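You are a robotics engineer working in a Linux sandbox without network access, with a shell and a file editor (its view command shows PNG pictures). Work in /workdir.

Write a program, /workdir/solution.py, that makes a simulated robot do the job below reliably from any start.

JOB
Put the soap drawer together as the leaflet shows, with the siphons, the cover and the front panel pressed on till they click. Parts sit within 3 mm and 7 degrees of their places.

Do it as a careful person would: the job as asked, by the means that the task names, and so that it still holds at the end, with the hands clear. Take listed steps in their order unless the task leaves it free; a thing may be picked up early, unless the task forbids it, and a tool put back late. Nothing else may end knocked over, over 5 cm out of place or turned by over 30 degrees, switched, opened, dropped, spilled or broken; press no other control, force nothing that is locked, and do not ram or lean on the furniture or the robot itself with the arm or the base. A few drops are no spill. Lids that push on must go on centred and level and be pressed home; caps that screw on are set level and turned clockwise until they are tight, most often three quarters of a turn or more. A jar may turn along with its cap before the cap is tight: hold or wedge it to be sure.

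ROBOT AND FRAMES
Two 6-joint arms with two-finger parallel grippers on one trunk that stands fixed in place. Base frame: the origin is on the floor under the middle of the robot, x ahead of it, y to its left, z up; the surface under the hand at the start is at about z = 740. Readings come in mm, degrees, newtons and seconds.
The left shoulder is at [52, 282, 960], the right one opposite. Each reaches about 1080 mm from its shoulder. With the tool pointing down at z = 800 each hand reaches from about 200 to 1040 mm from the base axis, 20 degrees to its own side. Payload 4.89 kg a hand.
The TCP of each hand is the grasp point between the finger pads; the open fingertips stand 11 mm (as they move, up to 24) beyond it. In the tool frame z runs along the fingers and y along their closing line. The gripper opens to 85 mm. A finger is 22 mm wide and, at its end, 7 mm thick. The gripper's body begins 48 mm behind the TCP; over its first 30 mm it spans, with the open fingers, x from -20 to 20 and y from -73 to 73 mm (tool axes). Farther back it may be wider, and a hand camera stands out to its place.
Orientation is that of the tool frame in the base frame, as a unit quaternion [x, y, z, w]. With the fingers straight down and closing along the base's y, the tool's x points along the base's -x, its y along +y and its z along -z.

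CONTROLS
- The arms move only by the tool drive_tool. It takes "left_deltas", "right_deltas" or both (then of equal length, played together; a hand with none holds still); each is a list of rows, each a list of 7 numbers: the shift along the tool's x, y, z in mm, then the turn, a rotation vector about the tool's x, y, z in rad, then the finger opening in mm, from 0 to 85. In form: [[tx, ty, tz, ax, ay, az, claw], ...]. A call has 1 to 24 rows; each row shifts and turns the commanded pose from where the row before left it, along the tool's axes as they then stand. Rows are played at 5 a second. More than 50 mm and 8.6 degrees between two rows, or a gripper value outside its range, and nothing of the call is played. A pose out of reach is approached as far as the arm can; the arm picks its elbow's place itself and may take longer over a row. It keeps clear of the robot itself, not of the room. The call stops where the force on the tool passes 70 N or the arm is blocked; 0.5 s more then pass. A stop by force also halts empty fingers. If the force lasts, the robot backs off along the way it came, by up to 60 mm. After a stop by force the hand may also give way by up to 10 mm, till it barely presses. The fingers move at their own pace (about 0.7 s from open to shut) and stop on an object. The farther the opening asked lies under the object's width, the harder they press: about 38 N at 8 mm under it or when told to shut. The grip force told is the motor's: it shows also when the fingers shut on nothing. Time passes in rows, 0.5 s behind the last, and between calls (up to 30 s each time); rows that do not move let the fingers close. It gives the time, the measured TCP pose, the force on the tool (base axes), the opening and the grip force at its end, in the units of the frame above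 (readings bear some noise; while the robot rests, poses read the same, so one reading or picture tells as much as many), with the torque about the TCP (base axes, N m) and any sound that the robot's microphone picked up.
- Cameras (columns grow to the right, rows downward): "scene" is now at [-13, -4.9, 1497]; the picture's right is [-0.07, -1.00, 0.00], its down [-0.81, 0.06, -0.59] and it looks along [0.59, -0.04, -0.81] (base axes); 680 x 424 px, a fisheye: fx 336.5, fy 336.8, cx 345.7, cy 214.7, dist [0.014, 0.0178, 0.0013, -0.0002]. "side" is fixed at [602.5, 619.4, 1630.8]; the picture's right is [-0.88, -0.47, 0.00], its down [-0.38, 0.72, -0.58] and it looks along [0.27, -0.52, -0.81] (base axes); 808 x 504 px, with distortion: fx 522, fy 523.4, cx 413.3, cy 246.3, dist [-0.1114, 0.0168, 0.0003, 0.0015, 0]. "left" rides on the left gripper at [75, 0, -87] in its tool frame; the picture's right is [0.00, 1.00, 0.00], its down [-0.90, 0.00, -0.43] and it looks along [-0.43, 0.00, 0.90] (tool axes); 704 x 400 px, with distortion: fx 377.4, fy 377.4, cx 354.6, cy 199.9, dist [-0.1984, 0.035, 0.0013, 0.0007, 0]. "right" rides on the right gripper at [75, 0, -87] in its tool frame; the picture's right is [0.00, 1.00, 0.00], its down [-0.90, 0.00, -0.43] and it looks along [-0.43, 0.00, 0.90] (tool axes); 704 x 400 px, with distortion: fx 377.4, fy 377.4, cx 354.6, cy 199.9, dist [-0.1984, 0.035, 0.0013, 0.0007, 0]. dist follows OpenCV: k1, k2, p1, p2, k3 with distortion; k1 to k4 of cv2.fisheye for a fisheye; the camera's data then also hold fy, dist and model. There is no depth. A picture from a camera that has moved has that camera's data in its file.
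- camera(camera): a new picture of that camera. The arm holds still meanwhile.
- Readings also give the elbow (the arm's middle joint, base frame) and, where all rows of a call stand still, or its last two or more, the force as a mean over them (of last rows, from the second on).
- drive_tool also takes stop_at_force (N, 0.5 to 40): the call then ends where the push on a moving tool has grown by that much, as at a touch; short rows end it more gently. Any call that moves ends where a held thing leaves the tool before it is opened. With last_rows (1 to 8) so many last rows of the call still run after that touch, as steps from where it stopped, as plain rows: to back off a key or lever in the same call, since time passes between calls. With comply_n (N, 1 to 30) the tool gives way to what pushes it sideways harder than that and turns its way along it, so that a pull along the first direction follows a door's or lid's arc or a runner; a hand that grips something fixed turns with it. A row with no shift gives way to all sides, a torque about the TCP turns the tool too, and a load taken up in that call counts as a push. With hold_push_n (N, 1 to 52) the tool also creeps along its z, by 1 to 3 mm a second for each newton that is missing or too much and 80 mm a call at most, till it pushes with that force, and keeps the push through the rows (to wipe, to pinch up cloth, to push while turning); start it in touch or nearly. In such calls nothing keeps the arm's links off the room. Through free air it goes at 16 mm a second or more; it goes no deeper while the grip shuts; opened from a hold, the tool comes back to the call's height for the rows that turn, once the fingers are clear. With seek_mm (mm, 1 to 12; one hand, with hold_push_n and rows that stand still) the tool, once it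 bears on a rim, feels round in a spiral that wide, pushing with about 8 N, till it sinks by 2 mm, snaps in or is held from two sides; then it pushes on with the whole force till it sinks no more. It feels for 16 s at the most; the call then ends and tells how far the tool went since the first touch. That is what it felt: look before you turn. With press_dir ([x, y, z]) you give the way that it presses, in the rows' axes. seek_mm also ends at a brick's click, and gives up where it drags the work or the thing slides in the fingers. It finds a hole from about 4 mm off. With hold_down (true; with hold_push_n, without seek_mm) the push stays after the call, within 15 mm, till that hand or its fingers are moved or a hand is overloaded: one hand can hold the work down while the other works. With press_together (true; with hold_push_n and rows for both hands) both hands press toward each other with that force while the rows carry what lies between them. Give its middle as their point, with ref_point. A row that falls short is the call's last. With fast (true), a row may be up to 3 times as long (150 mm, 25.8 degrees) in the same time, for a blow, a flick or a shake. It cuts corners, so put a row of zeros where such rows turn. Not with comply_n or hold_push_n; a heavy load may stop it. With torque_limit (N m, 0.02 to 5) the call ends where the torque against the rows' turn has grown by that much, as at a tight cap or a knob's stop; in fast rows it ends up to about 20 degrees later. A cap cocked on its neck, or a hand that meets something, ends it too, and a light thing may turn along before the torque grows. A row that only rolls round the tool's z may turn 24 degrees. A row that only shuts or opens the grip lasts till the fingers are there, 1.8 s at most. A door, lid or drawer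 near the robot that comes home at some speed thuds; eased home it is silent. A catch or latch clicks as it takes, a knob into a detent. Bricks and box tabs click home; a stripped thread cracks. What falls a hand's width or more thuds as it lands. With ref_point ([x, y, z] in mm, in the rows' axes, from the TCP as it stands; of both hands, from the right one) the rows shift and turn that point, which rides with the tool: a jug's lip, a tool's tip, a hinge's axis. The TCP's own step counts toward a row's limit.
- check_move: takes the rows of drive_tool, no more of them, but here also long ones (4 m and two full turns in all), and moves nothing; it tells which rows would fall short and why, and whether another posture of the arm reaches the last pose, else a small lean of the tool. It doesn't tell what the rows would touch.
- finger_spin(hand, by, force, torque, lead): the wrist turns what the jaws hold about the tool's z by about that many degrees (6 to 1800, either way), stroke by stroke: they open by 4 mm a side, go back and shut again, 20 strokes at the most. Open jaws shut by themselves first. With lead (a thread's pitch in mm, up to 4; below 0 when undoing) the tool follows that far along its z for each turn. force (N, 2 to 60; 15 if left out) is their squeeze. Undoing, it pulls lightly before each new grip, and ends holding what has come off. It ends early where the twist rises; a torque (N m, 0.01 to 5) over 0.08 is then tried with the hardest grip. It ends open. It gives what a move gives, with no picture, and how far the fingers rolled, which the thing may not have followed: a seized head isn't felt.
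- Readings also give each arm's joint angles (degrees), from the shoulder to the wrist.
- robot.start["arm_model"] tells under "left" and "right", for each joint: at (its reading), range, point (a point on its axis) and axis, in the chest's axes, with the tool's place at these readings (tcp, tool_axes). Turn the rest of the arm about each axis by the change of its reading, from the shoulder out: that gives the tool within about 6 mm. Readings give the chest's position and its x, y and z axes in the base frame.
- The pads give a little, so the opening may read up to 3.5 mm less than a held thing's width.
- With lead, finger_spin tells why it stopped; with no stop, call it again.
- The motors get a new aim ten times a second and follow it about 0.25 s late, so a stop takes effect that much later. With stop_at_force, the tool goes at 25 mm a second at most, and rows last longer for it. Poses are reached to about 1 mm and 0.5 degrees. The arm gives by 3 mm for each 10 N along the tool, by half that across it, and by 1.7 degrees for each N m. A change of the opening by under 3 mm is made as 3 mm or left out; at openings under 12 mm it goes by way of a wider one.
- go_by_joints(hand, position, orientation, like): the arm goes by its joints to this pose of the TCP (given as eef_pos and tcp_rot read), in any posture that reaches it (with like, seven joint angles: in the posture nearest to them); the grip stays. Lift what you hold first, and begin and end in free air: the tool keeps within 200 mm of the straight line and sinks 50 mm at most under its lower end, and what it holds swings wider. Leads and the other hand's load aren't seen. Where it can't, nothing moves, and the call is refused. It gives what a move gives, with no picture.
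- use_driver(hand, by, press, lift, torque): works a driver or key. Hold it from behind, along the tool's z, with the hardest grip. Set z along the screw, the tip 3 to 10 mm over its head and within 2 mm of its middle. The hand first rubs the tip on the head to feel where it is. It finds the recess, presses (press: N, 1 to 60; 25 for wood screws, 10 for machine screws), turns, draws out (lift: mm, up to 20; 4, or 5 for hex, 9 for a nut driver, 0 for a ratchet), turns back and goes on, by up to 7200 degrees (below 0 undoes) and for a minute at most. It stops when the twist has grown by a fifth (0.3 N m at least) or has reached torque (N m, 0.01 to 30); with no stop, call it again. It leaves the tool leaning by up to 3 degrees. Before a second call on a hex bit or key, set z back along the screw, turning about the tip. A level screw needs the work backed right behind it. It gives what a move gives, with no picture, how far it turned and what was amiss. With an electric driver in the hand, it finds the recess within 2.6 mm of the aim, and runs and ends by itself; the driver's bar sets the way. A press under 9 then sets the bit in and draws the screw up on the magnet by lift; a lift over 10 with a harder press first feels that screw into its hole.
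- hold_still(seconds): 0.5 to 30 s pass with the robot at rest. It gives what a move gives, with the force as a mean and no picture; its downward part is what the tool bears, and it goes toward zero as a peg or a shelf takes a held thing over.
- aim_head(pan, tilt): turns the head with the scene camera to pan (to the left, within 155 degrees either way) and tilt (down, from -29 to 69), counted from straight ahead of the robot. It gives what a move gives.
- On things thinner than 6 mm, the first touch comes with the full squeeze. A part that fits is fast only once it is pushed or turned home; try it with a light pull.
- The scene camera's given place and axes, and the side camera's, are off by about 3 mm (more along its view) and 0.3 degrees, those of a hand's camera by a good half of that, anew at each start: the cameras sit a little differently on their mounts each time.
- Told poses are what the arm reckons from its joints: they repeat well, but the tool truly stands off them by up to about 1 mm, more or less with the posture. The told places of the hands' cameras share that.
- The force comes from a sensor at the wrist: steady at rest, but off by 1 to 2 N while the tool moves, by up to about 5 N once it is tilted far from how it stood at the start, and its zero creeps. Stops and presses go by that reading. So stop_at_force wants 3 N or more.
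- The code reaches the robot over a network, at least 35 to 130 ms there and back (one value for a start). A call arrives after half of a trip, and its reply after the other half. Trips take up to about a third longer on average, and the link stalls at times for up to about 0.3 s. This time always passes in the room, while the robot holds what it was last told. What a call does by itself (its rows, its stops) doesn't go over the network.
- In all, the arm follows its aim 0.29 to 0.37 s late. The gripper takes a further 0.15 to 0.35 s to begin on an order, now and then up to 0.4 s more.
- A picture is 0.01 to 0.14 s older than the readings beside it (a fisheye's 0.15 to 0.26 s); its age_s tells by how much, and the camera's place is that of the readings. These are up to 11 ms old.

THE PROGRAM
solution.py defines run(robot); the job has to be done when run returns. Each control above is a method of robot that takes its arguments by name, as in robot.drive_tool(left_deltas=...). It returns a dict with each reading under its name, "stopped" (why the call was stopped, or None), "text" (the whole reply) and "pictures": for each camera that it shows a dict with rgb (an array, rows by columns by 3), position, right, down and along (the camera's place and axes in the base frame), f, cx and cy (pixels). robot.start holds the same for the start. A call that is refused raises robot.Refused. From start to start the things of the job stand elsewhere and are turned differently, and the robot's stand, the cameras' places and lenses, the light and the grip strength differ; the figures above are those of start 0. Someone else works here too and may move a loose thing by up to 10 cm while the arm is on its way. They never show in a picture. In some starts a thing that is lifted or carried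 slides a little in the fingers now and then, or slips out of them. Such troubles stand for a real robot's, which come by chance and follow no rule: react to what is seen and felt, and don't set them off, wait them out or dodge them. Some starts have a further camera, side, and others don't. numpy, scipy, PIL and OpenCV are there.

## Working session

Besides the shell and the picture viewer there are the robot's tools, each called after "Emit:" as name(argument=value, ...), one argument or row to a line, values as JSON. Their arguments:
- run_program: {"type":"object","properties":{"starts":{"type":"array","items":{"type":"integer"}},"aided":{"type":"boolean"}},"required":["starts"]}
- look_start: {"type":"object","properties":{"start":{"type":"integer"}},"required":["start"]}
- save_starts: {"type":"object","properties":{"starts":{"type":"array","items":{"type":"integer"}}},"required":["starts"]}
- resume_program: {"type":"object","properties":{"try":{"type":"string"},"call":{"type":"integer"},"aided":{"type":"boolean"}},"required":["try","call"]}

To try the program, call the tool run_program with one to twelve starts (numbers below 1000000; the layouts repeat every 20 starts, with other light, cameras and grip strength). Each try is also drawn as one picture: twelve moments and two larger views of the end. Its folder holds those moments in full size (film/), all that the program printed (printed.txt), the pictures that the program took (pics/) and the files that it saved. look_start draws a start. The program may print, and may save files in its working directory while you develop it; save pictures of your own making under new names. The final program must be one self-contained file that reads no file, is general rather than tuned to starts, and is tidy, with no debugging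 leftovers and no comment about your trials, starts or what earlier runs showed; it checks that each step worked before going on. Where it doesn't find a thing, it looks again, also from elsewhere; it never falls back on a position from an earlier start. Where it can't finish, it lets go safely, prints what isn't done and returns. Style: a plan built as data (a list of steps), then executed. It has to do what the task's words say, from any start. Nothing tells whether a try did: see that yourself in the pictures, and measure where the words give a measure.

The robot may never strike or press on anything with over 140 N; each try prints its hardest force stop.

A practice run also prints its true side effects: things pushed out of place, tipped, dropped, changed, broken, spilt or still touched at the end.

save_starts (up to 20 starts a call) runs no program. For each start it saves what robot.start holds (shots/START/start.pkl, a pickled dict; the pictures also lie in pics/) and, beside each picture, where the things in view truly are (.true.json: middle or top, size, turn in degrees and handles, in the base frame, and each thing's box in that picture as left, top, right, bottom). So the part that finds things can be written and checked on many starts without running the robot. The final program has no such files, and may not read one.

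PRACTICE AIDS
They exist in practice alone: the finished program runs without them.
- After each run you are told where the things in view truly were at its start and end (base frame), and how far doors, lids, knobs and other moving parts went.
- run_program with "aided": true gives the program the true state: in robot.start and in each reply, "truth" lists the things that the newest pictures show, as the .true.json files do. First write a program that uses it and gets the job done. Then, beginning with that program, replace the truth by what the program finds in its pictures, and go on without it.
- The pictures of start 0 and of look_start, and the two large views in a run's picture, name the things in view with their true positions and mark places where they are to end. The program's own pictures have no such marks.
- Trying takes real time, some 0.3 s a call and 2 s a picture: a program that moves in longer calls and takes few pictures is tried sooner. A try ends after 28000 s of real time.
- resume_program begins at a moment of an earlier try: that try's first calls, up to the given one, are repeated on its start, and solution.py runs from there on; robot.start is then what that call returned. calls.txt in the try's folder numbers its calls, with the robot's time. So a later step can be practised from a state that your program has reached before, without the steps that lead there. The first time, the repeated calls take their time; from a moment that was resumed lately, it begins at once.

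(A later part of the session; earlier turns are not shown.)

```bash
cd /workdir; cat dev/src/10_geometry.py dev/src/20_models.py
```

```text
import functools
import itertools
from dataclasses import dataclass, field, replace

import cv2
import numpy as np
from scipy import ndimage
from scipy.spatial.transform import Rotation

# ----------------------------------------------------------------------------
# Poses (4 x 4 matrices, mm)
# ----------------------------------------------------------------------------

X, Y, Z = np.eye(3)
TABLE_Z = 740.0


def unit(v):
    return v / np.maximum(np.linalg.norm(v, axis=-1, keepdims=True), 1e-9)


def pose(rotation, position):
    T = np.eye(4)
    T[:3, :3], T[:3, 3] = rotation, position
    return T


def shift(*position):
    return pose(np.eye(3), np.ravel(position))


def turn(axis, degrees):
    return pose(cv2.Rodrigues(unit(np.asarray(axis, float)) * np.radians(degrees))[0], 0)


def twist(d):
    """The pose given by a shift (mm) and a rotation vector (degrees)."""
    return pose(cv2.Rodrigues(np.radians(d[3:]))[0], d[:3])


def untwist(T):
    return np.append(T[:3, 3], np.degrees(rotation_vector(T)))


def inverse(T):
    return pose(T[:3, :3].T, -T[:3, :3].T @ T[:3, 3])


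def carry(T, points):
    return np.asarray(points) @ T[:3, :3].T + T[:3, 3]


def placed(frames, balls):
    """Balls (x, y, z, radius) given in a frame, or in each of many frames, in the base frame."""
    result = np.insert(balls[:, :3], 3, 1, -1) @ np.swapaxes(frames, -1, -2)
    result[..., 3] = balls[:, 3]
    return result


def rotation_vector(T):
    return Rotation.from_matrix(T[:3, :3]).as_rotvec()


def angle_between(a, b):
    return float(np.degrees(np.arccos(np.clip(unit(a) @ unit(b), -1, 1))))


def turn_onto(a, b):
    """The smallest turn that takes direction a to direction b."""
    axis = np.cross(a, b)
    return turn(axis if np.linalg.norm(axis) > 1e-9 else X, angle_between(a, b))


def lengths_along(poses):
    """The way covered at each of a line of poses; a turn counts by its arc at a hand's length."""
    legs = np.linalg.norm(np.diff(poses, axis=0) * [140, 140, 140, 1], axis=(1, 2))
    return np.append(0, np.cumsum(legs))


def spread(low, high, step):
    """Middles of equal pieces, about one step long, that fill a range."""
    n = max(1, int(round((high - low) / step)))
    return low + (np.arange(n) + 0.5) * (high - low) / n


def patch(xs, ys, zs):
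    return np.array(list(itertools.product(xs, ys, zs)), float)


class Shape:
    """A rigid body made of boxes (x0, x1, y0, y1, z0, z1) and of upright
    cylinders (x, y, radius, z0, z1)."""

    def __init__(self, boxes=(), cylinders=(), step=3.0):
        boxes = np.array(boxes, float).reshape(-1, 3, 2)
        self.low, self.high = boxes[..., 0], boxes[..., 1]
        self.cylinders = np.array(cylinders, float).reshape(-1, 5)
        self.step = step
        edges = np.array([*self._box_edges(), *self._round_edges()])
        point, a, b = edges.transpose(1, 0, 2)
        beside = [self.distance(point + 0.2 * d) for d in (a + b, a - b, b - a)]
        self.edges = edges[np.min(beside, axis=0) > 0.05]
        self.points = self.edges[:, 0]
        self.middle = (self.points.min(0) + self.points.max(0)) / 2
        self.half_size = self.points.max(0) - self.middle
        self.radius = np.linalg.norm(self.points - self.middle, axis=1).max()

    def _box_edges(self):
        axes = np.eye(3)
        for ends in zip(self.low, self.high):
            for i, s, t in itertools.product(range(3), (0, 1), (0, 1)):
                j, k = (i + 1) % 3, (i + 2) % 3
                for v in spread(ends[0][i], ends[1][i], self.step):
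                    point = v * axes[i] + ends[s][j] * axes[j] + ends[t][k] * axes[k]
                    yield point, (2 * s - 1) * axes[j], (2 * t - 1) * axes[k]

    def _round_edges(self):
        for x, y, radius, z0, z1 in self.cylinders:
            for a in spread(0, 2 * np.pi, self.step / radius):
                out = np.array([np.cos(a), np.sin(a), 0])
                yield [x, y, z0] + radius * out, out, -Z
                yield [x, y, z1] + radius * out, out, Z

    def beyond(self, points):
        """How far points lie outside the box round the whole body, along its axes."""
        return (np.abs(points - self.middle) - self.half_size).max(-1)

    def distance(self, points):
        """Signed distance of points from the body."""
        p = points[..., None, :]
        x, y, radius, z0, z1 = self.cylinders.T
        beyond_box = np.maximum(self.low - p, p - self.high)
        beyond_round = np.stack([np.hypot(p[..., 0] - x, p[..., 1] - y) - radius,
                                 np.maximum(z0 - p[..., 2], p[..., 2] - z1)], -1)
        each = [np.linalg.norm(np.maximum(d, 0), axis=-1) + np.minimum(d.max(-1), 0)
                for d in (beyond_box, beyond_round)]
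        return np.concatenate(each, -1).min(-1)

    def cuts(self, starts, ends):
        """Which of the segments pass through the body."""
        p, d = starts[:, None], (ends - starts)[:, None] + 1e-9
        t0, t1 = (self.low - p) / d, (self.high - p) / d
        enter, leave = np.minimum(t0, t1).max(-1), np.maximum(t0, t1).min(-1)
        hit = (np.maximum(enter, 0) < np.minimum(leave, 1)).any(-1)
        x, y, radius, z0, z1 = self.cylinders.T
        px, py, square = p[..., 0] - x, p[..., 1] - y, d[..., 0] ** 2 + d[..., 1] ** 2
        mid = -(px * d[..., 0] + py * d[..., 1]) / square
        half = np.sqrt(np.maximum(mid ** 2 - (px ** 2 + py ** 2 - radius ** 2) / square, 0))
        t0, t1 = (z0 - p[..., 2]) / d[..., 2], (z1 - p[..., 2]) / d[..., 2]
        enter = np.maximum(np.maximum(np.minimum(t0, t1), mid - half), 0)
        leave = np.minimum(np.minimum(np.maximum(t0, t1), mid + half), 1)
        return hit | (enter < leave).any(-1)

    def visible_edges(self, eye, up):
        """Edge points that an eye sees: each with its direction, the way into its
        visible face, and whether it borders a top face or lies on the outline."""
        point, a, b = self.edges.transpose(1, 0, 2)
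        to_eye = unit(eye - point)
        sees_a, sees_b = (a * to_eye).sum(1) > 0, (b * to_eye).sum(1) > 0
        take_a = (sees_a & (~sees_b | (a @ up > b @ up)))[:, None]
        face, inward = np.where(take_a, a, b), -np.where(take_a, b, a)
        rows = [np.column_stack([point, np.cross(a, b), inward, a + b, face @ up > 0.6,
                                 sees_a != sees_b])[sees_a | sees_b]]
        for x, y, radius, z0, z1 in self.cylinders:
            away = np.hypot(eye[0] - x, eye[1] - y)
            for side in (-1, 1) if away > 1.5 * radius else ():
                angle = np.arctan2(eye[1] - y, eye[0] - x) + side * np.arccos(radius / away)
                out = np.array([np.cos(angle), np.sin(angle), 0])
                rows.append([[*([x, y, z] + radius * out), *Z, *-out, *out, 0, 1]
                             for z in spread(z0, z1, self.step)])
        rows = np.vstack(rows)
        rows = rows[~self.cuts(rows[:, :3] + 0.3 * rows[:, 9:12], eye)]
        outside = rows[:, :3] + 0.3 * rows[:, 9:12]
        outline = (rows[:, 13] > 0) & ~self.cuts(outside, 4 * outside - 3 * eye)
        return rows[:, :3], rows[:, 3:6], rows[:, 6:9], rows[:, 12] > 0, outline


def clearance(balls, obstacles, enough=40.0):
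    """The least gap between each set of balls and the table or an obstacle (shape, pose)."""
    gaps = np.minimum(balls[..., 2] - balls[..., 3] - TABLE_Z, enough)
    for shape, T in obstacles:
        local = carry(inverse(T), balls[..., :3])
        near = shape.beyond(local) - balls[..., 3] < gaps
        gaps[near] = np.minimum(gaps[near], shape.distance(local[near]) - balls[near][:, 3])
    return gaps.min(-1)


def ball_gap(balls, others):
    """The least gap between each set of balls and other balls."""
    apart = np.linalg.norm(balls[..., None, :3] - others[:, :3], axis=-1)
    return (apart - balls[..., None, 3] - others[:, 3]).min((-1, -2))
# ----------------------------------------------------------------------------
# The gripper and its grasps
# ----------------------------------------------------------------------------

UPRIGHT = np.eye(4)
HALF_TURNS = np.array([UPRIGHT, turn(Z, 180)])
ALL_ROUND = np.array([turn(Z, a) for a in range(0, 360, 15)])


@dataclass(eq=False)
class Grasp:
    pose: np.ndarray     # the tool in the thing's frame
    width: float
    cost: float
    spare: float = 12.0  # the fingers open this much wider than the thing


def fingertip(gap):
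    """How far the fingertips stand beyond the TCP at an opening."""
    return np.sqrt(57.5 ** 2 - (gap / 2 - 5.5) ** 2) - 33


def hand_balls(gap):
    """The gripper and its camera as balls (x, y, z, radius) in the tool frame."""
    y, tip = gap / 2, fingertip(gap)
    knuckle = np.array([0, 55 + 0.085 * gap, -63 - 0.28 * gap, 14])
    joint = np.array([0, y + 24, tip - 51, 12])
    finger = [(x, y + 3.5, tip - z, 4) for x in (-7.5, 0, 7.5) for z in (3.5, 11, 19, 27, 34)]
    finger += [(0, y + 9.5, tip - 17, 7), (0, y + 12, tip - 31, 10), joint, (joint + knuckle) / 2,
               knuckle, (0, 22, -68, 22)]
    for x in (-11, 11):
        finger += [(x, y + 8, tip - 45, 8), (x, y + 20, tip - 51, 7),
                   (x, y / 2 + 11, tip / 2 - 61, 9)]
    finger = np.array(finger, float)
    return np.vstack([finger, finger * [1, -1, 1, 1],
                      [(0, 0, -68, 21), (0, 0, -108, 42), (50, 0, -105, 14), (80, 0, -97, 25)]])


def either_way(*leans):
    return sorted({sign * lean for lean in leans for sign in (-1, 1)})


SMALL_LEANS = either_way(0, 8, 15, 22, 30, 38, 45)


def pinches(frame, width, floor, bite, leans, cost=0.0):
    """Grasps that close along a frame's y and lean from its z. The fingertips reach bite
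    beyond its z axis, and their lowest corner stays at the height floor."""
    return [Grasp(frame
                  @ shift(0, 0, floor + bite * np.cos(np.radians(lean))
                          + 11 * abs(np.sin(np.radians(lean))))
                  @ turn(Y, 180 + lean) @ shift(0, 0, bite - fingertip(width)), width, cost)
            for lean in leans]


@functools.cache
def makeshift_grasps(thing):
    """Pinches from all sides on each span of a thing, for when it lies awkwardly."""
    grasps = []
    for (middle, axis, width), angle, aside, bite in itertools.product(
            thing.spans, range(0, 360, 15), (-6, 0, 6), (-2, 3, 8)):
        tip = fingertip(width)
        T = shift(middle) @ turn_onto(Y, axis) @ turn(Y, angle) @ shift(aside, 0, bite - tip)
        pads = patch(range(-9, 10, 2), (1 - width / 2, width / 2 - 1), tip - np.arange(1, 20, 2))
        area = 4 * np.all(thing.shape.distance(carry(T, pads)).reshape(10, 2, 10) < 0, axis=1).sum()
        hand = placed(T, hand_balls(width + 2))
        if area >= 20 and np.all(thing.shape.distance(hand[:, :3]) > hand[:, 3] - 0.6):
            grasps += [Grasp(T @ flip, width, 3 + 200 / area + abs(aside) / 6, 7.0)
                       for flip in HALF_TURNS]
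    return grasps


# ----------------------------------------------------------------------------
# The things of the job
# ----------------------------------------------------------------------------

TINTS = {"pale": (1, -2, 1), "grey": (-1, -1, 2), "blue": (-1, 0, 1), "yellow": (0.7, 0.3, -1),
         "wood": (1, -0.7, -0.3), "dark": (0, -1, 0)}


@dataclass(eq=False)
class Seat:
    pose: np.ndarray     # the part's place in the drawer
    entry: float         # the part is clear of the drawer this far above it
    mouth: float         # and meets its post or guide this far above it
    play: tuple          # by how much it may be off in x and y as it enters
    clicks: bool = True
    glide: float = 0.0   # from this height it finds its way down by itself


@dataclass(eq=False)
class Thing:
    name: str
    colour: str
    shape: Shape
    rests: list           # the ways it can lie, each a pose on a table top at the origin
    twins: np.ndarray = field(default_factory=lambda: UPRIGHT[None])  # its symmetries
    shading: float = 0.0  # weight of light and shade, beside colour, in finding its edges
    marks: tuple = ()     # (side, dark points, light points, contrast): they tell its sides apart
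    grasps: tuple = ()
    spans: tuple = ()     # (middle, axis, width): where it has opposite faces
    safe_rests: int = 1   # so many of the first rests are fit to set it down in
    seat: Seat = None


def as_balls(thing, T, radius=0.0):
    points = thing.shape.points
    return np.insert(carry(T, points[::max(1, len(points) // 120)]), 3, radius, 1)


def resting(shape, rotation, height=0.0):
    points = carry(rotation, shape.points)
    return shift(*-carry(rotation, shape.middle)[:2], height - points[:, 2].min()) @ rotation


def make_drawer():
    walls = [(-110, 110, -56, 56, 0, 3.5), (-110, 110, -56, -53.5, 0, 55),
             (-110, 110, 53.5, 56, 0, 55), (-110, 110, -1.25, 1.25, 0, 55),
             (-110, -107.5, -56, 56, 0, 55), (107.5, 110, -56, 56, 0, 55),
             (-11.25, -8.75, 0, 56, 0, 55), (48.75, 51.25, 0, 56, 0, 35)]
    ribs = [(x, x + 3.5, y, y + 5, 0, 46) for x in (-36, -27.5) for y in (-53.5, -6.25)]
    rail = [(110, 114, -12, 12, 0, 45), (114, 118, -22, 22, 0, 45), (115, 117, -19, 19, 45, 52)]
    shape = Shape(walls + ribs + rail, [(20, 27.4, 6, 0, 35), (79.5, 27.4, 4.5, 0, 35)])
    return Thing("drawer", "pale", shape, [UPRIGHT], shading=1.0,
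                 grasps=[grasp for x in (-60, 15, 70) for flip in HALF_TURNS
                         for grasp in pinches(shift(x, 0, 0) @ flip, 2.5, 38, 14, SMALL_LEANS,
                                              abs(x) / 60)])


def make_flap():
    shape = Shape([(-2, 2, -25, 25, 0, 36.2), (-5.8, 5.8, -11.7, 11.7, 36.2, 49.8)], step=1.5)
    rests = [resting(shape, turn(Y, 84)), resting(shape, UPRIGHT, 6), resting(shape, UPRIGHT),
             resting(shape, turn(Y, 180))]
    lying = pinches(inverse(rests[0]) @ shift(24, 0, 0), 24, 1.8, 15, (0, 38, 45), 2.0)
    return Thing("flap", "blue", shape, rests, HALF_TURNS, shading=0.2,
                 grasps=pinches(turn(Z, 90), 12, 33, 12, SMALL_LEANS)
                 + [replace(grasp, pose=grasp.pose @ flip, spare=6.0)
                    for grasp in lying for flip in HALF_TURNS],
                 spans=[((0, 0, 43), X, 12), ((0, 0, 43), Y, 24), ((0, 0, 28), Y, 50),
                        ((0, 0, 10), Y, 50), ((0, 0, 25), Z, 50), ((0, 0, 8), X, 4),
                        ((0, 17, 8), X, 4), ((0, 19, 27), X, 4)],
                 seat=Seat(shift(-30, -27.4, 3.5), 51.5, 49, (3, 1), clicks=False, glide=14))


def make_siphon(colour, radius, post_x):
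    shape = Shape(cylinders=[(0, 0, radius, 0, 27), (0, 0, 16, 27, 30), (0, 0, 7, 30, 46)],
                  step=1.5)
    lying = 90 - np.degrees(np.arctan2(16 - radius, 27))
    rests = [resting(shape, turn(Y, a)) for a in (0, lying, 119, 180)]
    return Thing(colour + " siphon", colour, shape, rests, ALL_ROUND,
                 grasps=pinches(UPRIGHT, 14, 31.5, 9, either_way(*SMALL_LEANS, 52, 60, 68, 76, 90))
                 + pinches(turn(Y, 180), 2 * radius, -25, 6, either_way(45, 60, 75, 90), 0.5),
                 spans=[((0, 0, 41), Y, 14), ((0, 0, 28.5), Y, 32), ((0, 0, 8), Y, 2 * radius),
                        ((0, 0, 23), Z, 46)],
                 safe_rests=2, seat=Seat(shift(post_x, 27.4, 7), 48, 28, (1.6, 1.6)))


def make_cover():
    shape = Shape([(-60.5, 60.5, 16, 28.5, 6, 9), (-60.5, 60.5, -28.5, -16, 6, 9),
                   (-60.5, -47, -16, 16, 6, 9), (47, 60.5, -16, 16, 6, 9),
                   (-16, 16, -16, 16, 6, 9), (-7, 7, -15, 15, 9, 23),
                   (-56, 56, 22.5, 25, 0, 6), (-56, 56, -25, -22.5, 0, 6)], step=2)
    return Thing("cover", "grey", shape, [UPRIGHT, resting(shape, turn(Y, 180))], HALF_TURNS,
                 shading=0.5,
                 grasps=pinches(turn(Z, 90), 14, 10.5, 10, SMALL_LEANS)
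                 + pinches(UPRIGHT, 30, 10.5, 10, SMALL_LEANS, 1.0),
                 spans=[((0, 0, 17), X, 14), ((0, 0, 17), Y, 30), ((0, 0, 7.5), Y, 57),
                        ((45, 0, 7.5), Y, 57), ((54, 0, 7.5), Z, 3), ((25, 22, 4.5), Z, 9)],
                 seat=Seat(shift(49.4, 27.4, 49.3), 6, 6, (1.6, 1.6)))


def make_panel():
    shape = Shape([(-11.8, 11.8, -75, 75, 0, 72)], step=2.5)
    rests = [resting(shape, r) for r in (UPRIGHT, turn(X, 90), turn(X, -90), turn(Y, -90),
                                         turn(Y, 90), turn(X, 180))]
    grasps, wide_leans = [], either_way(0, 20, 35, 45, 55)
    for flip in turn(Z, 90) @ HALF_TURNS:
        grasps += pinches(shift(0, -14, 0) @ flip, 23.6, 57.5, 9, either_way(0, 8, 15, 22, 30))
        grasps += pinches(flip, 23.6, 40, 16, wide_leans)
        for flat, along in itertools.product(rests[3:5], (-30, 0, 30)):
            grasps += pinches(inverse(flat) @ flip @ shift(along, 0, 0), 72, 3, 8, wide_leans,
                              abs(along) / 100)
    across = range(-44, 45, 4)
    round_groove = [patch([-12.2], (-44, -36, -28, 28, 36, 44), (15, 25)),
                    patch([-12.2], (-10, 0, 10), (55, 62, 68))]
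    marks = [(X, patch([12.2], across, (15, 20, 25)), patch([12.2], across, (42, 65)), 0.6),
             (-X, patch([-12.2], range(-13, 14, 2), (5, 12, 19)), np.vstack(round_groove), 0.3)]
    spans = [((0, y, z), X, 23.6) for y in (-62, -30, 30, 62) for z in (12, 60)]
    return Thing("front panel", "pale", shape, rests, shading=1.0, marks=marks, grasps=grasps,
                 spans=spans + [((0, y, 36), Z, 72) for y in (-60, -30, 30, 60)], safe_rests=5,
                 seat=Seat(shift(122.9, 0, 0), 57, 50, (1, 3)))


DRAWER, FLAP, COVER, PANEL = make_drawer(), make_flap(), make_cover(), make_panel()
BLUE_SIPHON, YELLOW_SIPHON = make_siphon("blue", 10.2, 20), make_siphon("yellow", 8.8, 79.5)
BLOCK = Thing("slotted block", "wood",
              Shape([(-30, -3, -35, 35, 0, 18), (3, 30, -35, 35, 0, 18), (-3, 3, -35, 35, 0, 6)]),
              [UPRIGHT], HALF_TURNS)
LEAFLET = Thing("leaflet", "pale", Shape([(-210, 210, -148, 148, -3, 0)], step=8),
                [shift(0, 0, 133) @ turn(X, 63)], shading=1.0)
OPEN_PADS = Thing("finger pads", "dark", Shape([(-9.6, 9.6, 42, 45.1, -28, 9.3),
                                                (-9.6, 9.6, -45.1, -42, -28, 9.3)], step=1), [])
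THINGS = (LEAFLET, DRAWER, PANEL, COVER, BLOCK, FLAP, BLUE_SIPHON, YELLOW_SIPHON)
```

```bash
cd /workdir; cat dev/src/30_view.py dev/src/40_search.py
```

```text
# ----------------------------------------------------------------------------
# Pictures, and fitting the models to them
# ----------------------------------------------------------------------------

def sample(image, pixels, outside=None):
    """An image's values at an array of (column, row) places."""
    flat = pixels.reshape(-1, 2).astype(np.float32)
    grid = np.resize(flat, (len(flat) // 1000 + 1, 1000, 2))
    border = cv2.BORDER_REPLICATE if outside is None else cv2.BORDER_CONSTANT
    values = cv2.remap(image, grid, None, cv2.INTER_LINEAR, borderMode=border,
                       borderValue=outside or 0)
    channels = image.shape[2:]
    return values.reshape(-1, *channels)[:len(flat)].reshape(pixels.shape[:-1] + channels)


def told_camera(picture):
    u, _, v = np.linalg.svd([picture["right"], picture["down"], picture["along"]])
    return pose((u @ v).T, picture["position"])


class View:
    """One picture: its camera, its colour classes and what the robot hides in it."""

    def __init__(self, picture, camera=None, robot_balls=(), table_hue=None):
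        camera = told_camera(picture) if camera is None else camera
        self.eye, self.axes = camera[:3, 3], camera[:3, :3].T
        self.focal = np.array([picture["f"], picture.get("fy", picture["f"])])
        self.centre = np.array([picture["cx"], picture["cy"]]) - 0.5
        self.lens = np.append(picture.get("dist", []), np.zeros(5))[:5]
        self.fisheye = picture.get("model") == "fisheye"
        self.rgb = np.asarray(picture["rgb"], np.float32)
        self._classify(table_hue)
        self._draw_robot(np.reshape(robot_balls, (-1, 4)))

    def project(self, points):
        q = (points - self.eye) @ self.axes.T
        xy = q[..., :2] / np.maximum(q[..., 2:], 1.0)
        square = (xy ** 2).sum(-1, keepdims=True) + 1e-12
        if self.fisheye:
            angle = np.arctan(np.sqrt(square))
            xy = xy / np.sqrt(square) * angle * np.polyval([*self.lens[3::-1], 1], angle ** 2)
        else:
            k1, k2, p1, p2, k3 = self.lens
            square, skew = np.minimum(square, 3.0), np.array([p2, p1])
            xy = (xy * (np.polyval([k3, k2, k1, 1], square) + 2 * (xy @ skew)[..., None])
                  + square * skew)
        return xy * self.focal + self.centre

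    def _classify(self, table_hue):
        """Soft masks of the colours, each judged against the table's own hue."""
        logs = np.log(cv2.GaussianBlur(self.rgb, (0, 0), 0.8) + 8)
        level = logs.mean(-1)
        hue = logs - level[..., None]
        if table_hue is None:
            pixels = self.project(patch(range(450, 950, 10), range(-400, 400, 10), [TABLE_Z]))
            lit = sample(level, pixels, 0) > np.percentile(level, 25)
            table_hue = np.median(sample(hue, pixels[lit]), axis=0)
        self.table_hue = table_hue
        hue -= table_hue
        self.table = np.abs(hue).max(-1) < 0.035
        self.level = level - np.median(level[self.table] if self.table.any() else level)
        r, g, b = hue.transpose(2, 0, 1)
        classes = {
            "pale": ((r + b) / 2 - g + 0.05 * self.level - 0.025) / 0.06
                    - np.maximum(np.abs(r - b) - 0.18, 0) * 12,
            "grey": np.min([b - r - 0.035, (0.25 - b + r) / 2, b - g - 0.08], axis=0) / 0.035,
            "blue": (b - r - 0.25) / 0.25,
            "yellow": (g - b - 0.2) / 0.2,
            "wood": np.minimum((r - b - 0.1) / 0.12, (0.4 - g + b) / 0.1),
        }
        self.classes = {name: np.clip(value, 0, 1) for name, value in classes.items()}

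    def _draw_robot(self, balls):
        self.free_range = np.full(self.level.shape, 1e4, np.float32)
        depth = (balls[:, :3] - self.eye) @ self.axes[2]
        reach = np.linalg.norm(balls[:, :3] - self.eye, axis=1)
        shown = (depth > 0.45 * reach) & (reach > 1.5 * balls[:, 3])
        ring = np.linspace(0, 2 * np.pi, 12, endpoint=False)[:, None]
        for i in sorted(np.flatnonzero(shown), key=lambda i: balls[i, 3] - reach[i]):
            ray = unit(balls[i, :3] - self.eye)
            u = unit(np.cross(ray, self.axes[1]))
            rim = balls[i, :3] + balls[i, 3] * (np.cos(ring) * u + np.sin(ring) * np.cross(ray, u))
            cv2.fillConvexPoly(self.free_range, np.rint(self.project(rim)).astype(np.int32),
                               float(reach[i] - balls[i, 3]))
        self.free_range = cv2.erode(self.free_range, np.ones((5, 5), np.uint8))

    def sees(self, points, covers=()):
        """Which points lie in the picture, behind neither the robot nor a cover (shape, pose)."""
        seen = (sample(self.free_range, self.project(points), 0)
                > np.linalg.norm(points - self.eye, axis=-1))
        for shape, T in covers:
            seen &= ~shape.cuts(carry(inverse(T), points), carry(inverse(T), self.eye))
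        return seen


def edge_profiles(thing, T, frame, view, covers, offsets):
    """Across each visible edge point of a thing: how much each pixel offset looks like
    that edge, and how far the point moves with each of the six motions in the frame and
    with the swelling that blur gives to an outline."""
    to_thing = inverse(T)
    point, along, inward, top, outline = thing.shape.visible_edges(carry(to_thing, view.eye),
                                                                  to_thing[:3, 2])
    used = view.sees(carry(T, point), covers) & (outline | (top & (thing.shading > 0)))
    point, top, outline = carry(T, point[used]), top[used, None], outline[used, None]
    pixel = view.project(point)

    def moved(by):
        return view.project(point + by) - pixel

    tangent = unit(moved(0.1 * along[used] @ T[:3, :3].T))
    normal = tangent[:, ::-1] * [1, -1]
    normal *= -np.sign((normal * moved(0.1 * inward[used] @ T[:3, :3].T)).sum(1, keepdims=True))
    axes = frame[:3, :3].T
    motions = [*axes, *(np.radians(np.cross(axis, point - frame[:3, 3])) for axis in axes)]
    slopes = np.column_stack([*(10 * (moved(0.1 * m) * normal).sum(1) for m in motions),
                              np.ones(len(point))])

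    line = pixel[:, None] + offsets[:, None] * normal[:, None]
    colour = np.mean([sample(view.rgb, line + side * tangent[:, None])
                      for side in (-2, -1, 0, 1, 2)], axis=0)
    fall = -ndimage.gaussian_filter1d(colour, 1.3, axis=1, order=1, mode="nearest")
    fall *= 40 / (colour.mean((1, 2), keepdims=True) + 30)
    lighter = fall.mean(-1)
    shading = np.where(top, lighter, 0.5 * np.abs(lighter))
    tinted = outline * (fall @ TINTS[thing.colour])
    return np.maximum(thing.shading * np.maximum(shading, 0) + tinted, 0), slopes, normal


@dataclass
class Fit:
    pose: np.ndarray
    support: float = 0.0  # share of the visible edge points that the pictures bear out
    weakest: float = 0.0  # the same for edges of the direction that is borne out least

    def shows(self, thing):
        return self.support > 0.55 and self.weakest > (0.5 if thing is DRAWER else 0.25)


def fit(thing, guess, views, frame, doubt, covers=(), reaches=(14, 6, 4, 4)):
    """Fit a thing's edges to pictures. doubt gives the standard errors of the guess:
    three shifts (mm) and three turns (degrees) in the frame."""
    doubt, d = np.append(doubt, 0.4), np.zeros(7)
    in_frame = inverse(frame) @ guess
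    for reach in reaches:
        offsets = np.arange(-reach, reach + 0.1, 0.5)
        found = [edge_profiles(thing, frame @ twist(d[:6]) @ in_frame, frame @ shift(d[:3]), view,
                               covers, offsets) for view in views]
        response, slopes, normals = (np.vstack(each) for each in zip(*found))
        if len(response) < 12:
            return Fit(guess)
        strength = response / (response + 0.6)
        step = np.zeros(7)
        if reach > 8:
            tries = np.random.default_rng(0).normal(size=(4000, 7)) * doubt
            tries *= np.linspace(0, 1, len(tries))[:, None] ** 0.3
            blurred = ndimage.gaussian_filter1d(ndimage.maximum_filter1d(strength, 3), 3.0)
            index = np.clip(np.rint((tries @ slopes.T + reach) * 2), 0, len(offsets) - 1)
            score = blurred[np.arange(len(slopes)), index.astype(int)].mean(1)
            step = tries[np.argmax(score - 0.002 * ((tries / doubt) ** 2).sum(1))]
        before, here, after = response[:, :-2], response[:, 1:-1], response[:, 2:]
        peak = (here > before) & (here >= after) & (here > 0.15)
        place = offsets[1:-1] + peak * 0.25 * (after - before) / np.maximum(
            2 * here - before - after, 1e-6)
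        strength = strength[:, 1:-1] * peak
        for width in np.geomspace(min(reach / 3, 2.5), 0.8, 6):
            near = np.exp(-0.5 * ((place - (slopes @ step)[:, None]) / width) ** 2)
            weight = strength ** 2 * near
            weight /= weight.sum(1, keepdims=True) + 0.08
            weight /= width ** 2 * max(1.0, len(slopes) / 150)
            matrix = slopes.T @ (slopes * weight.sum(1, keepdims=True)) + np.diag(doubt ** -2)
            step = np.linalg.solve(matrix, slopes.T @ (weight * place).sum(1) - d / doubt ** 2)
        d += step
    agrees = np.abs(place - (slopes @ step)[:, None]) < 1.3
    borne = np.minimum((strength * agrees).max(1) / 0.4, 1)
    ways = np.radians(range(0, 180, 15))
    facing = (normals @ [np.cos(ways), np.sin(ways)]) ** 4 + 0.01
    return Fit(frame @ twist(d[:6]) @ in_frame, borne.sum() / max(len(borne), 20),
               (borne @ facing / facing.sum(0)).min())


def fit_resting(thing, guess, views, covers, point=None):
    """Fit a thing that keeps the height and tilt of a guess. The result is truest at a given
    point of the thing, which is put where its line of sight meets that height."""
    point = thing.shape.middle if point is None else point
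    before, tilt = carry(guess, point), 0.6 if thing.shape.radius < 50 else 0.2
    result = fit(thing, guess, views, shift(carry(guess, thing.shape.middle)),
                 (4, 4, 1, tilt, tilt, min(7, 500 / thing.shape.radius)), covers)
    after = carry(result.pose, point)
    sight = unit(after - np.mean([view.eye for view in views], axis=0))
    after += sight * (before - after)[2] / min(sight[2], -0.75)
    yaw = untwist(result.pose @ inverse(guess))[5]
    return replace(result, pose=shift(*after[:2], before[2]) @ turn(Z, yaw) @ shift(-before) @ guess)


def fit_held(thing, guess, view, pads):
    """Fit a thing between the finger pads, where it may have sunk or swung under its weight."""
    frame = pads @ turn(Y, np.degrees(np.arctan2(-pads[2, 0], -pads[2, 2])))
    lever = abs(carry(inverse(frame) @ guess, thing.shape.middle)[0])
    slid = fit(thing, guess, [view], frame, (0.1, 0.5, 3, 0.3, 0.1 + lever / 8, 0.5),
               reaches=(20, 10, 4, 4))
    knocked = fit(thing, guess, [view], frame, (3, 0.5, 4, 0.3, 8, 0.5), reaches=(40, 20, 10, 4, 4))
    return knocked if slid.support < min(0.65, knocked.support - 0.15) else slid
# ----------------------------------------------------------------------------
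# Finding a thing anywhere on the table
# ----------------------------------------------------------------------------

CELL = 4.0
GRID = np.stack(np.meshgrid(np.arange(400, 1250, CELL), np.arange(-620, 620, CELL), [TABLE_Z],
                            indexing="ij"), -1)[:, :, 0]


def probes(thing, rest):
    """Points that show the colour of a resting thing, and points beside it that do not."""
    if thing is LEAFLET:
        across, up = range(-200, 201, 20), (-125, -70, -15)
        return (carry(rest, patch(across, (*up, 120), [0])),
                np.vstack([carry(rest, patch((-230, -224, -218, 218, 224, 230), up, [0])),
                           patch(across, [-76], [0])]))
    top = carry(rest, thing.shape.points)[:, 2].max()
    span = np.arange(-thing.shape.radius // CELL - 4, thing.shape.radius // CELL + 5) * CELL
    inner, outer = [], []
    for share in (0.35, 0.6, 0.87):
        layer = patch(span, span, [share * top])
        inside = thing.shape.distance(carry(inverse(rest), layer)).reshape(len(span), -1) < 2
        if thing is DRAWER:
            inside = ndimage.binary_fill_holes(inside)
        away = ndimage.distance_transform_edt(~inside).ravel()
        inner.append(layer[away == 0])
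        outer.append(layer[(away > 1.2) & (away < 4)])
    return np.vstack(inner), np.vstack(outer)


def marks_seen(thing, T, views, covers):
    """How well the light and dark patches of a thing agree with a pose: from -1 to 1."""
    total, weights = 0.0, 0.03
    for (side, *patches, contrast), view in itertools.product(thing.marks, views):
        facing = unit(carry(inverse(T), view.eye) - patches[0].mean(0)) @ side
        dark, light = (sample(view.level, view.project(points))[view.sees(points, covers)]
                       for points in (carry(T, each) for each in patches))
        if facing > 0.2 and min(len(dark), len(light)) > 10:
            total += facing ** 2 * np.clip(2 * (light.mean() - dark.mean()) / contrast - 0.6, -1, 1)
            weights += facing ** 2
    return total / weights


def diverse(thing, poses, count):
    """The first poses of a list that each differ clearly from those before them."""
    corners = thing.shape.middle + np.vstack([np.diag(thing.shape.half_size), 0 * Z])
    marks = np.insert(corners, 3, 1, 1) @ np.swapaxes(poses[:, None] @ thing.twins, -1, -2)
    chosen, left = [], np.arange(len(poses))
    while len(left) and len(chosen) < count:
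        chosen.append(left[0])
        left = left[np.linalg.norm(marks[left] - marks[left[0], 0], axis=-1).max(-1).min(-1) > 7]
    return chosen


def bare_share(thing, T, view):
    """At what share of a thing's edge points a picture shows nothing but table."""
    bare = cv2.blur(np.float32(view.table), (7, 7))
    return np.mean(sample(bare, view.project(carry(T, thing.shape.points)), 0) > 0.85)


class Finder:
    """Searches a set of views. What has been found hides its share of each picture."""

    def __init__(self, views, found=()):
        self.views, self.found = views, dict(found)

    @property
    def covers(self):
        return [(thing.shape, T) for thing, T in self.found.items()]

    def table(self):
        green = np.any([sample(np.float32(view.table), view.project(GRID), 0) > 0.5
                        for view in self.views], axis=0)
        patches, _ = ndimage.label(ndimage.binary_opening(green, iterations=5))
        largest = patches == np.bincount(patches[patches > 0], minlength=1).argmax()
        return cv2.fillConvexPoly(np.zeros(green.shape, np.uint8),
                                  cv2.convexHull(cv2.findNonZero(np.uint8(largest))), 1)

    def _align_on(self, thing, T):
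        """Shift the cameras a little, so that all of them show a thing in the same place."""
        for view in self.views:
            alone = fit(thing, T, [view], T, (3, 3, 1, 0.01, 0.01, 0.3))
            if alone.shows(thing):
                view.eye = view.eye + T[:3, 3] - alone.pose[:3, 3]

    def _occupancy(self, colour, height):
        """How surely each cell at a height shows a colour in all views that see it."""
        cells = GRID + height * Z
        least, count = np.ones(cells.shape[:2], np.float32), 0
        for view in self.views:
            pixels = view.project(cells)
            seen = sample(view.free_range, pixels, 0) > 5e3
            for thing, T in self.found.items():
                outline = cv2.convexHull(np.int32(view.project(carry(T, thing.shape.points))))
                area = cv2.fillConvexPoly(np.zeros(view.level.shape, np.uint8), outline, 1)
                within = seen & (sample(cv2.dilate(area, None, iterations=2), pixels) > 0)
                seen[within] = thing.colour != colour and view.sees(cells[within], [(thing.shape, T)])
            least = np.minimum(least, np.where(seen, sample(view.classes[colour], pixels), 1))
            count = count + seen
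        return least * np.array([0.2, 0.75, 1], np.float32)[np.minimum(count, 2)]

    def _guesses(self, thing):
        """For each rest, the places and headings on the table where its probes score best."""
        layers, allowed = {}, self.table > 0
        if LEAFLET in self.found:
            across, _, before = carry(inverse(self.found[LEAFLET]), GRID).transpose(2, 0, 1)
            allowed &= (np.abs(across) > 250) | (before > 0)
        for rest in thing.rests:
            inner, outer = probes(thing, rest)
            points = np.vstack([inner, outer]) / CELL
            weights = np.repeat([1 / len(inner), -0.8 / len(outer)], [len(inner), len(outer)])
            half = int(np.hypot(*points.T[:2]).max()) + 2
            row, column, level = np.rint(points + [half, half, 0]).astype(int).T
            kernels = np.zeros((level.max() + 1, 2 * half + 1, 2 * half + 1), np.float32)
            np.add.at(kernels, (level, row, column), weights)
            for k in set(level) - set(layers):
                layers[k] = self._occupancy(thing.colour, k * CELL)
            yaws, scores = spread(0, 360, min(10, 800 / thing.shape.radius)), []
            for yaw in yaws:
                spin = cv2.getRotationMatrix2D((half, half), yaw, 1)
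                scores.append(sum(
                    cv2.filter2D(layers[k], -1, cv2.warpAffine(kernels[k], spin, kernels[k].shape),
                                 borderType=cv2.BORDER_CONSTANT) for k in set(level)))
            score, best_yaw = np.max(scores, 0) * allowed, yaws[np.argmax(scores, 0)]
            for _ in range(3):
                at = np.unravel_index(score.argmax(), score.shape)
                yield score[at], shift(GRID[at]) @ turn(Z, best_yaw[at]), rest
                score[np.linalg.norm(GRID - GRID[at], axis=-1) < thing.shape.radius] = -1

    def _merit(self, thing, result, score):
        overlap = max(-clearance(as_balls(thing, result.pose), self.covers) - 3, 0)
        return (result.support + 0.5 * score - 0.05 * overlap
                + 0.5 * marks_seen(thing, result.pose, self.views, self.covers))

    def find_resting(self, thing):
        """The likeliest fit of a thing that rests on the table."""
        guesses, tried = list(self._guesses(thing)), []
        least = max(guess[0] for guess in guesses) - 0.25
        for yaws in ((0, 180), (-40, -20, 20, 40, 90, 160, 200)):
            for (score, stand, rest), yaw in itertools.product(guesses, yaws):
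                if score >= least:
                    result = fit_resting(thing, stand @ turn(Z, yaw) @ rest, self.views, self.covers)
                    tried.append((self._merit(thing, result, score), result))
            best = max(tried, key=lambda each: each[0])[1]
            if best.weakest > 0.7:
                break
        return best

    def survey(self, known, fitted):
        """The poses of all loose things; first come those that are still where they were."""
        kept = {thing: fit_resting(thing, T, self.views, [(other.shape, known[other])
                                                          for other in known if other is not thing])
                for thing, T in known.items()}
        kept = {thing: result for thing, result in kept.items()
                if result.shows(thing) and result.weakest > 0.5}
        for thing in sorted(THINGS, key=lambda thing: thing not in kept):
            if thing not in fitted:
                result = kept.get(thing) or self.find_resting(thing)
                if thing is DRAWER:
                    self._align_on(DRAWER, result.pose)
                    result = fit_resting(DRAWER, result.pose, self.views, self.covers)
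                if result.shows(thing):
                    self.found[thing] = result.pose
            if thing is DRAWER and DRAWER in self.found:
                self.found.update({part: result.pose @ part.seat.pose for part in fitted})
        return {thing: T for thing, T in self.found.items() if thing not in fitted}

    def _relief(self):
        """The height of what has been found, over cells half as wide as those of the grid."""
        relief = np.zeros(2 * np.array(GRID.shape[:2]), np.float32)
        for shape, T in self.covers:
            points = carry(T, shape.points) - GRID[0, 0]
            cells = np.clip(np.rint(2 * points[:, :2] / CELL), 0, np.subtract(relief.shape, 1))
            np.maximum.at(relief, tuple(cells.astype(int).T), points[:, 2])
        return cv2.morphologyEx(relief, cv2.MORPH_CLOSE, np.ones((3, 3), np.uint8))

    def find_tumbled(self, thing, point, hints):
        """The likeliest fit of a thing that lies anyhow near a point, even in or on the drawer.
        Many random poses are set onto what is beneath them and bred by their probes' score."""
        self._align_on(DRAWER, self.found[DRAWER])
        shape, random, relief = thing.shape, np.random.default_rng(0), self._relief()
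        volume = np.dstack([self._occupancy(thing.colour, height)
                            for height in np.arange(0, 70 + shape.radius, CELL)])
        cloud = shape.middle + random.uniform(-1, 1, (20000, 3)) * (shape.half_size + 12)
        away = shape.distance(cloud)
        probe = np.vstack([cloud[(away < 0) & (away > -3)][:90], cloud[(away > 3) & (away < 10)][:90]])
        weights = np.repeat([1 / 90, -0.8 / 90], 90)
        feelers = as_balls(thing, UPRIGHT)[:, :3]

        def read(grid, cells):
            return grid.ravel()[np.ravel_multi_index(np.moveaxis(np.int32(cells + 0.5), -1, 0),
                                                     grid.shape, mode="clip")]

        def settle(turns, middles):
            axes = turns.inv().as_matrix()
            under = (feelers - shape.middle) @ axes + middles[:, None] - GRID[0, 0]
            middles[:, 2] += (read(relief, 2 * under[..., :2] / CELL) - under[..., 2]).max(1) + 1
            cells = ((probe - shape.middle) @ axes + middles[:, None] - GRID[0, 0]) / CELL
            return read(volume, cells) @ weights

        near = np.linalg.norm((GRID - point)[..., :2], axis=-1) < 160
        odds = ndimage.gaussian_filter((volume ** 4).sum(-1), shape.radius / CELL / 3)[near] + 1e-6
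        middles = random.choice(GRID[near], 30000, p=odds / odds.sum())
        turns = Rotation.from_quat(random.normal(size=(len(middles), 4)))
        scores = settle(turns, middles)
        for count, stride in np.geomspace((8000, 7), (400, 0.7), 90):
            best = np.argsort(-scores)[:int(count)]
            turns, middles, scores = turns[best], middles[best], scores[best]
            new_turns = Rotation.from_rotvec(random.normal(0, 1.5 * stride / shape.radius,
                                                           middles.shape)) * turns
            new_middles = random.normal(middles, stride)
            new_scores = settle(new_turns, new_middles)
            better = new_scores > scores
            turns = Rotation.from_quat(np.where(better[:, None], new_turns.as_quat(), turns.as_quat()))
            middles[better], scores[better] = new_middles[better], new_scores[better]
        order = np.argsort(-scores)
        poses = np.array([pose(turns[i].as_matrix(), middles[i]) @ shift(-shape.middle) for i in order])
        tried = []
        for guess in (*hints, *poses[diverse(thing, poses, 12)]):
            for _ in range(2):
                result = fit(thing, guess, self.views, shift(carry(guess, shape.middle)),
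                             np.repeat([3, 200 / shape.radius], 3), self.covers)
                guess = result.pose
            score = read(volume, (carry(guess, probe) - GRID[0, 0]) / CELL) @ weights
            tried.append((self._merit(thing, result, score), result))
        self.tried = tried
        return max(tried, key=lambda each: each[0])[1]
```

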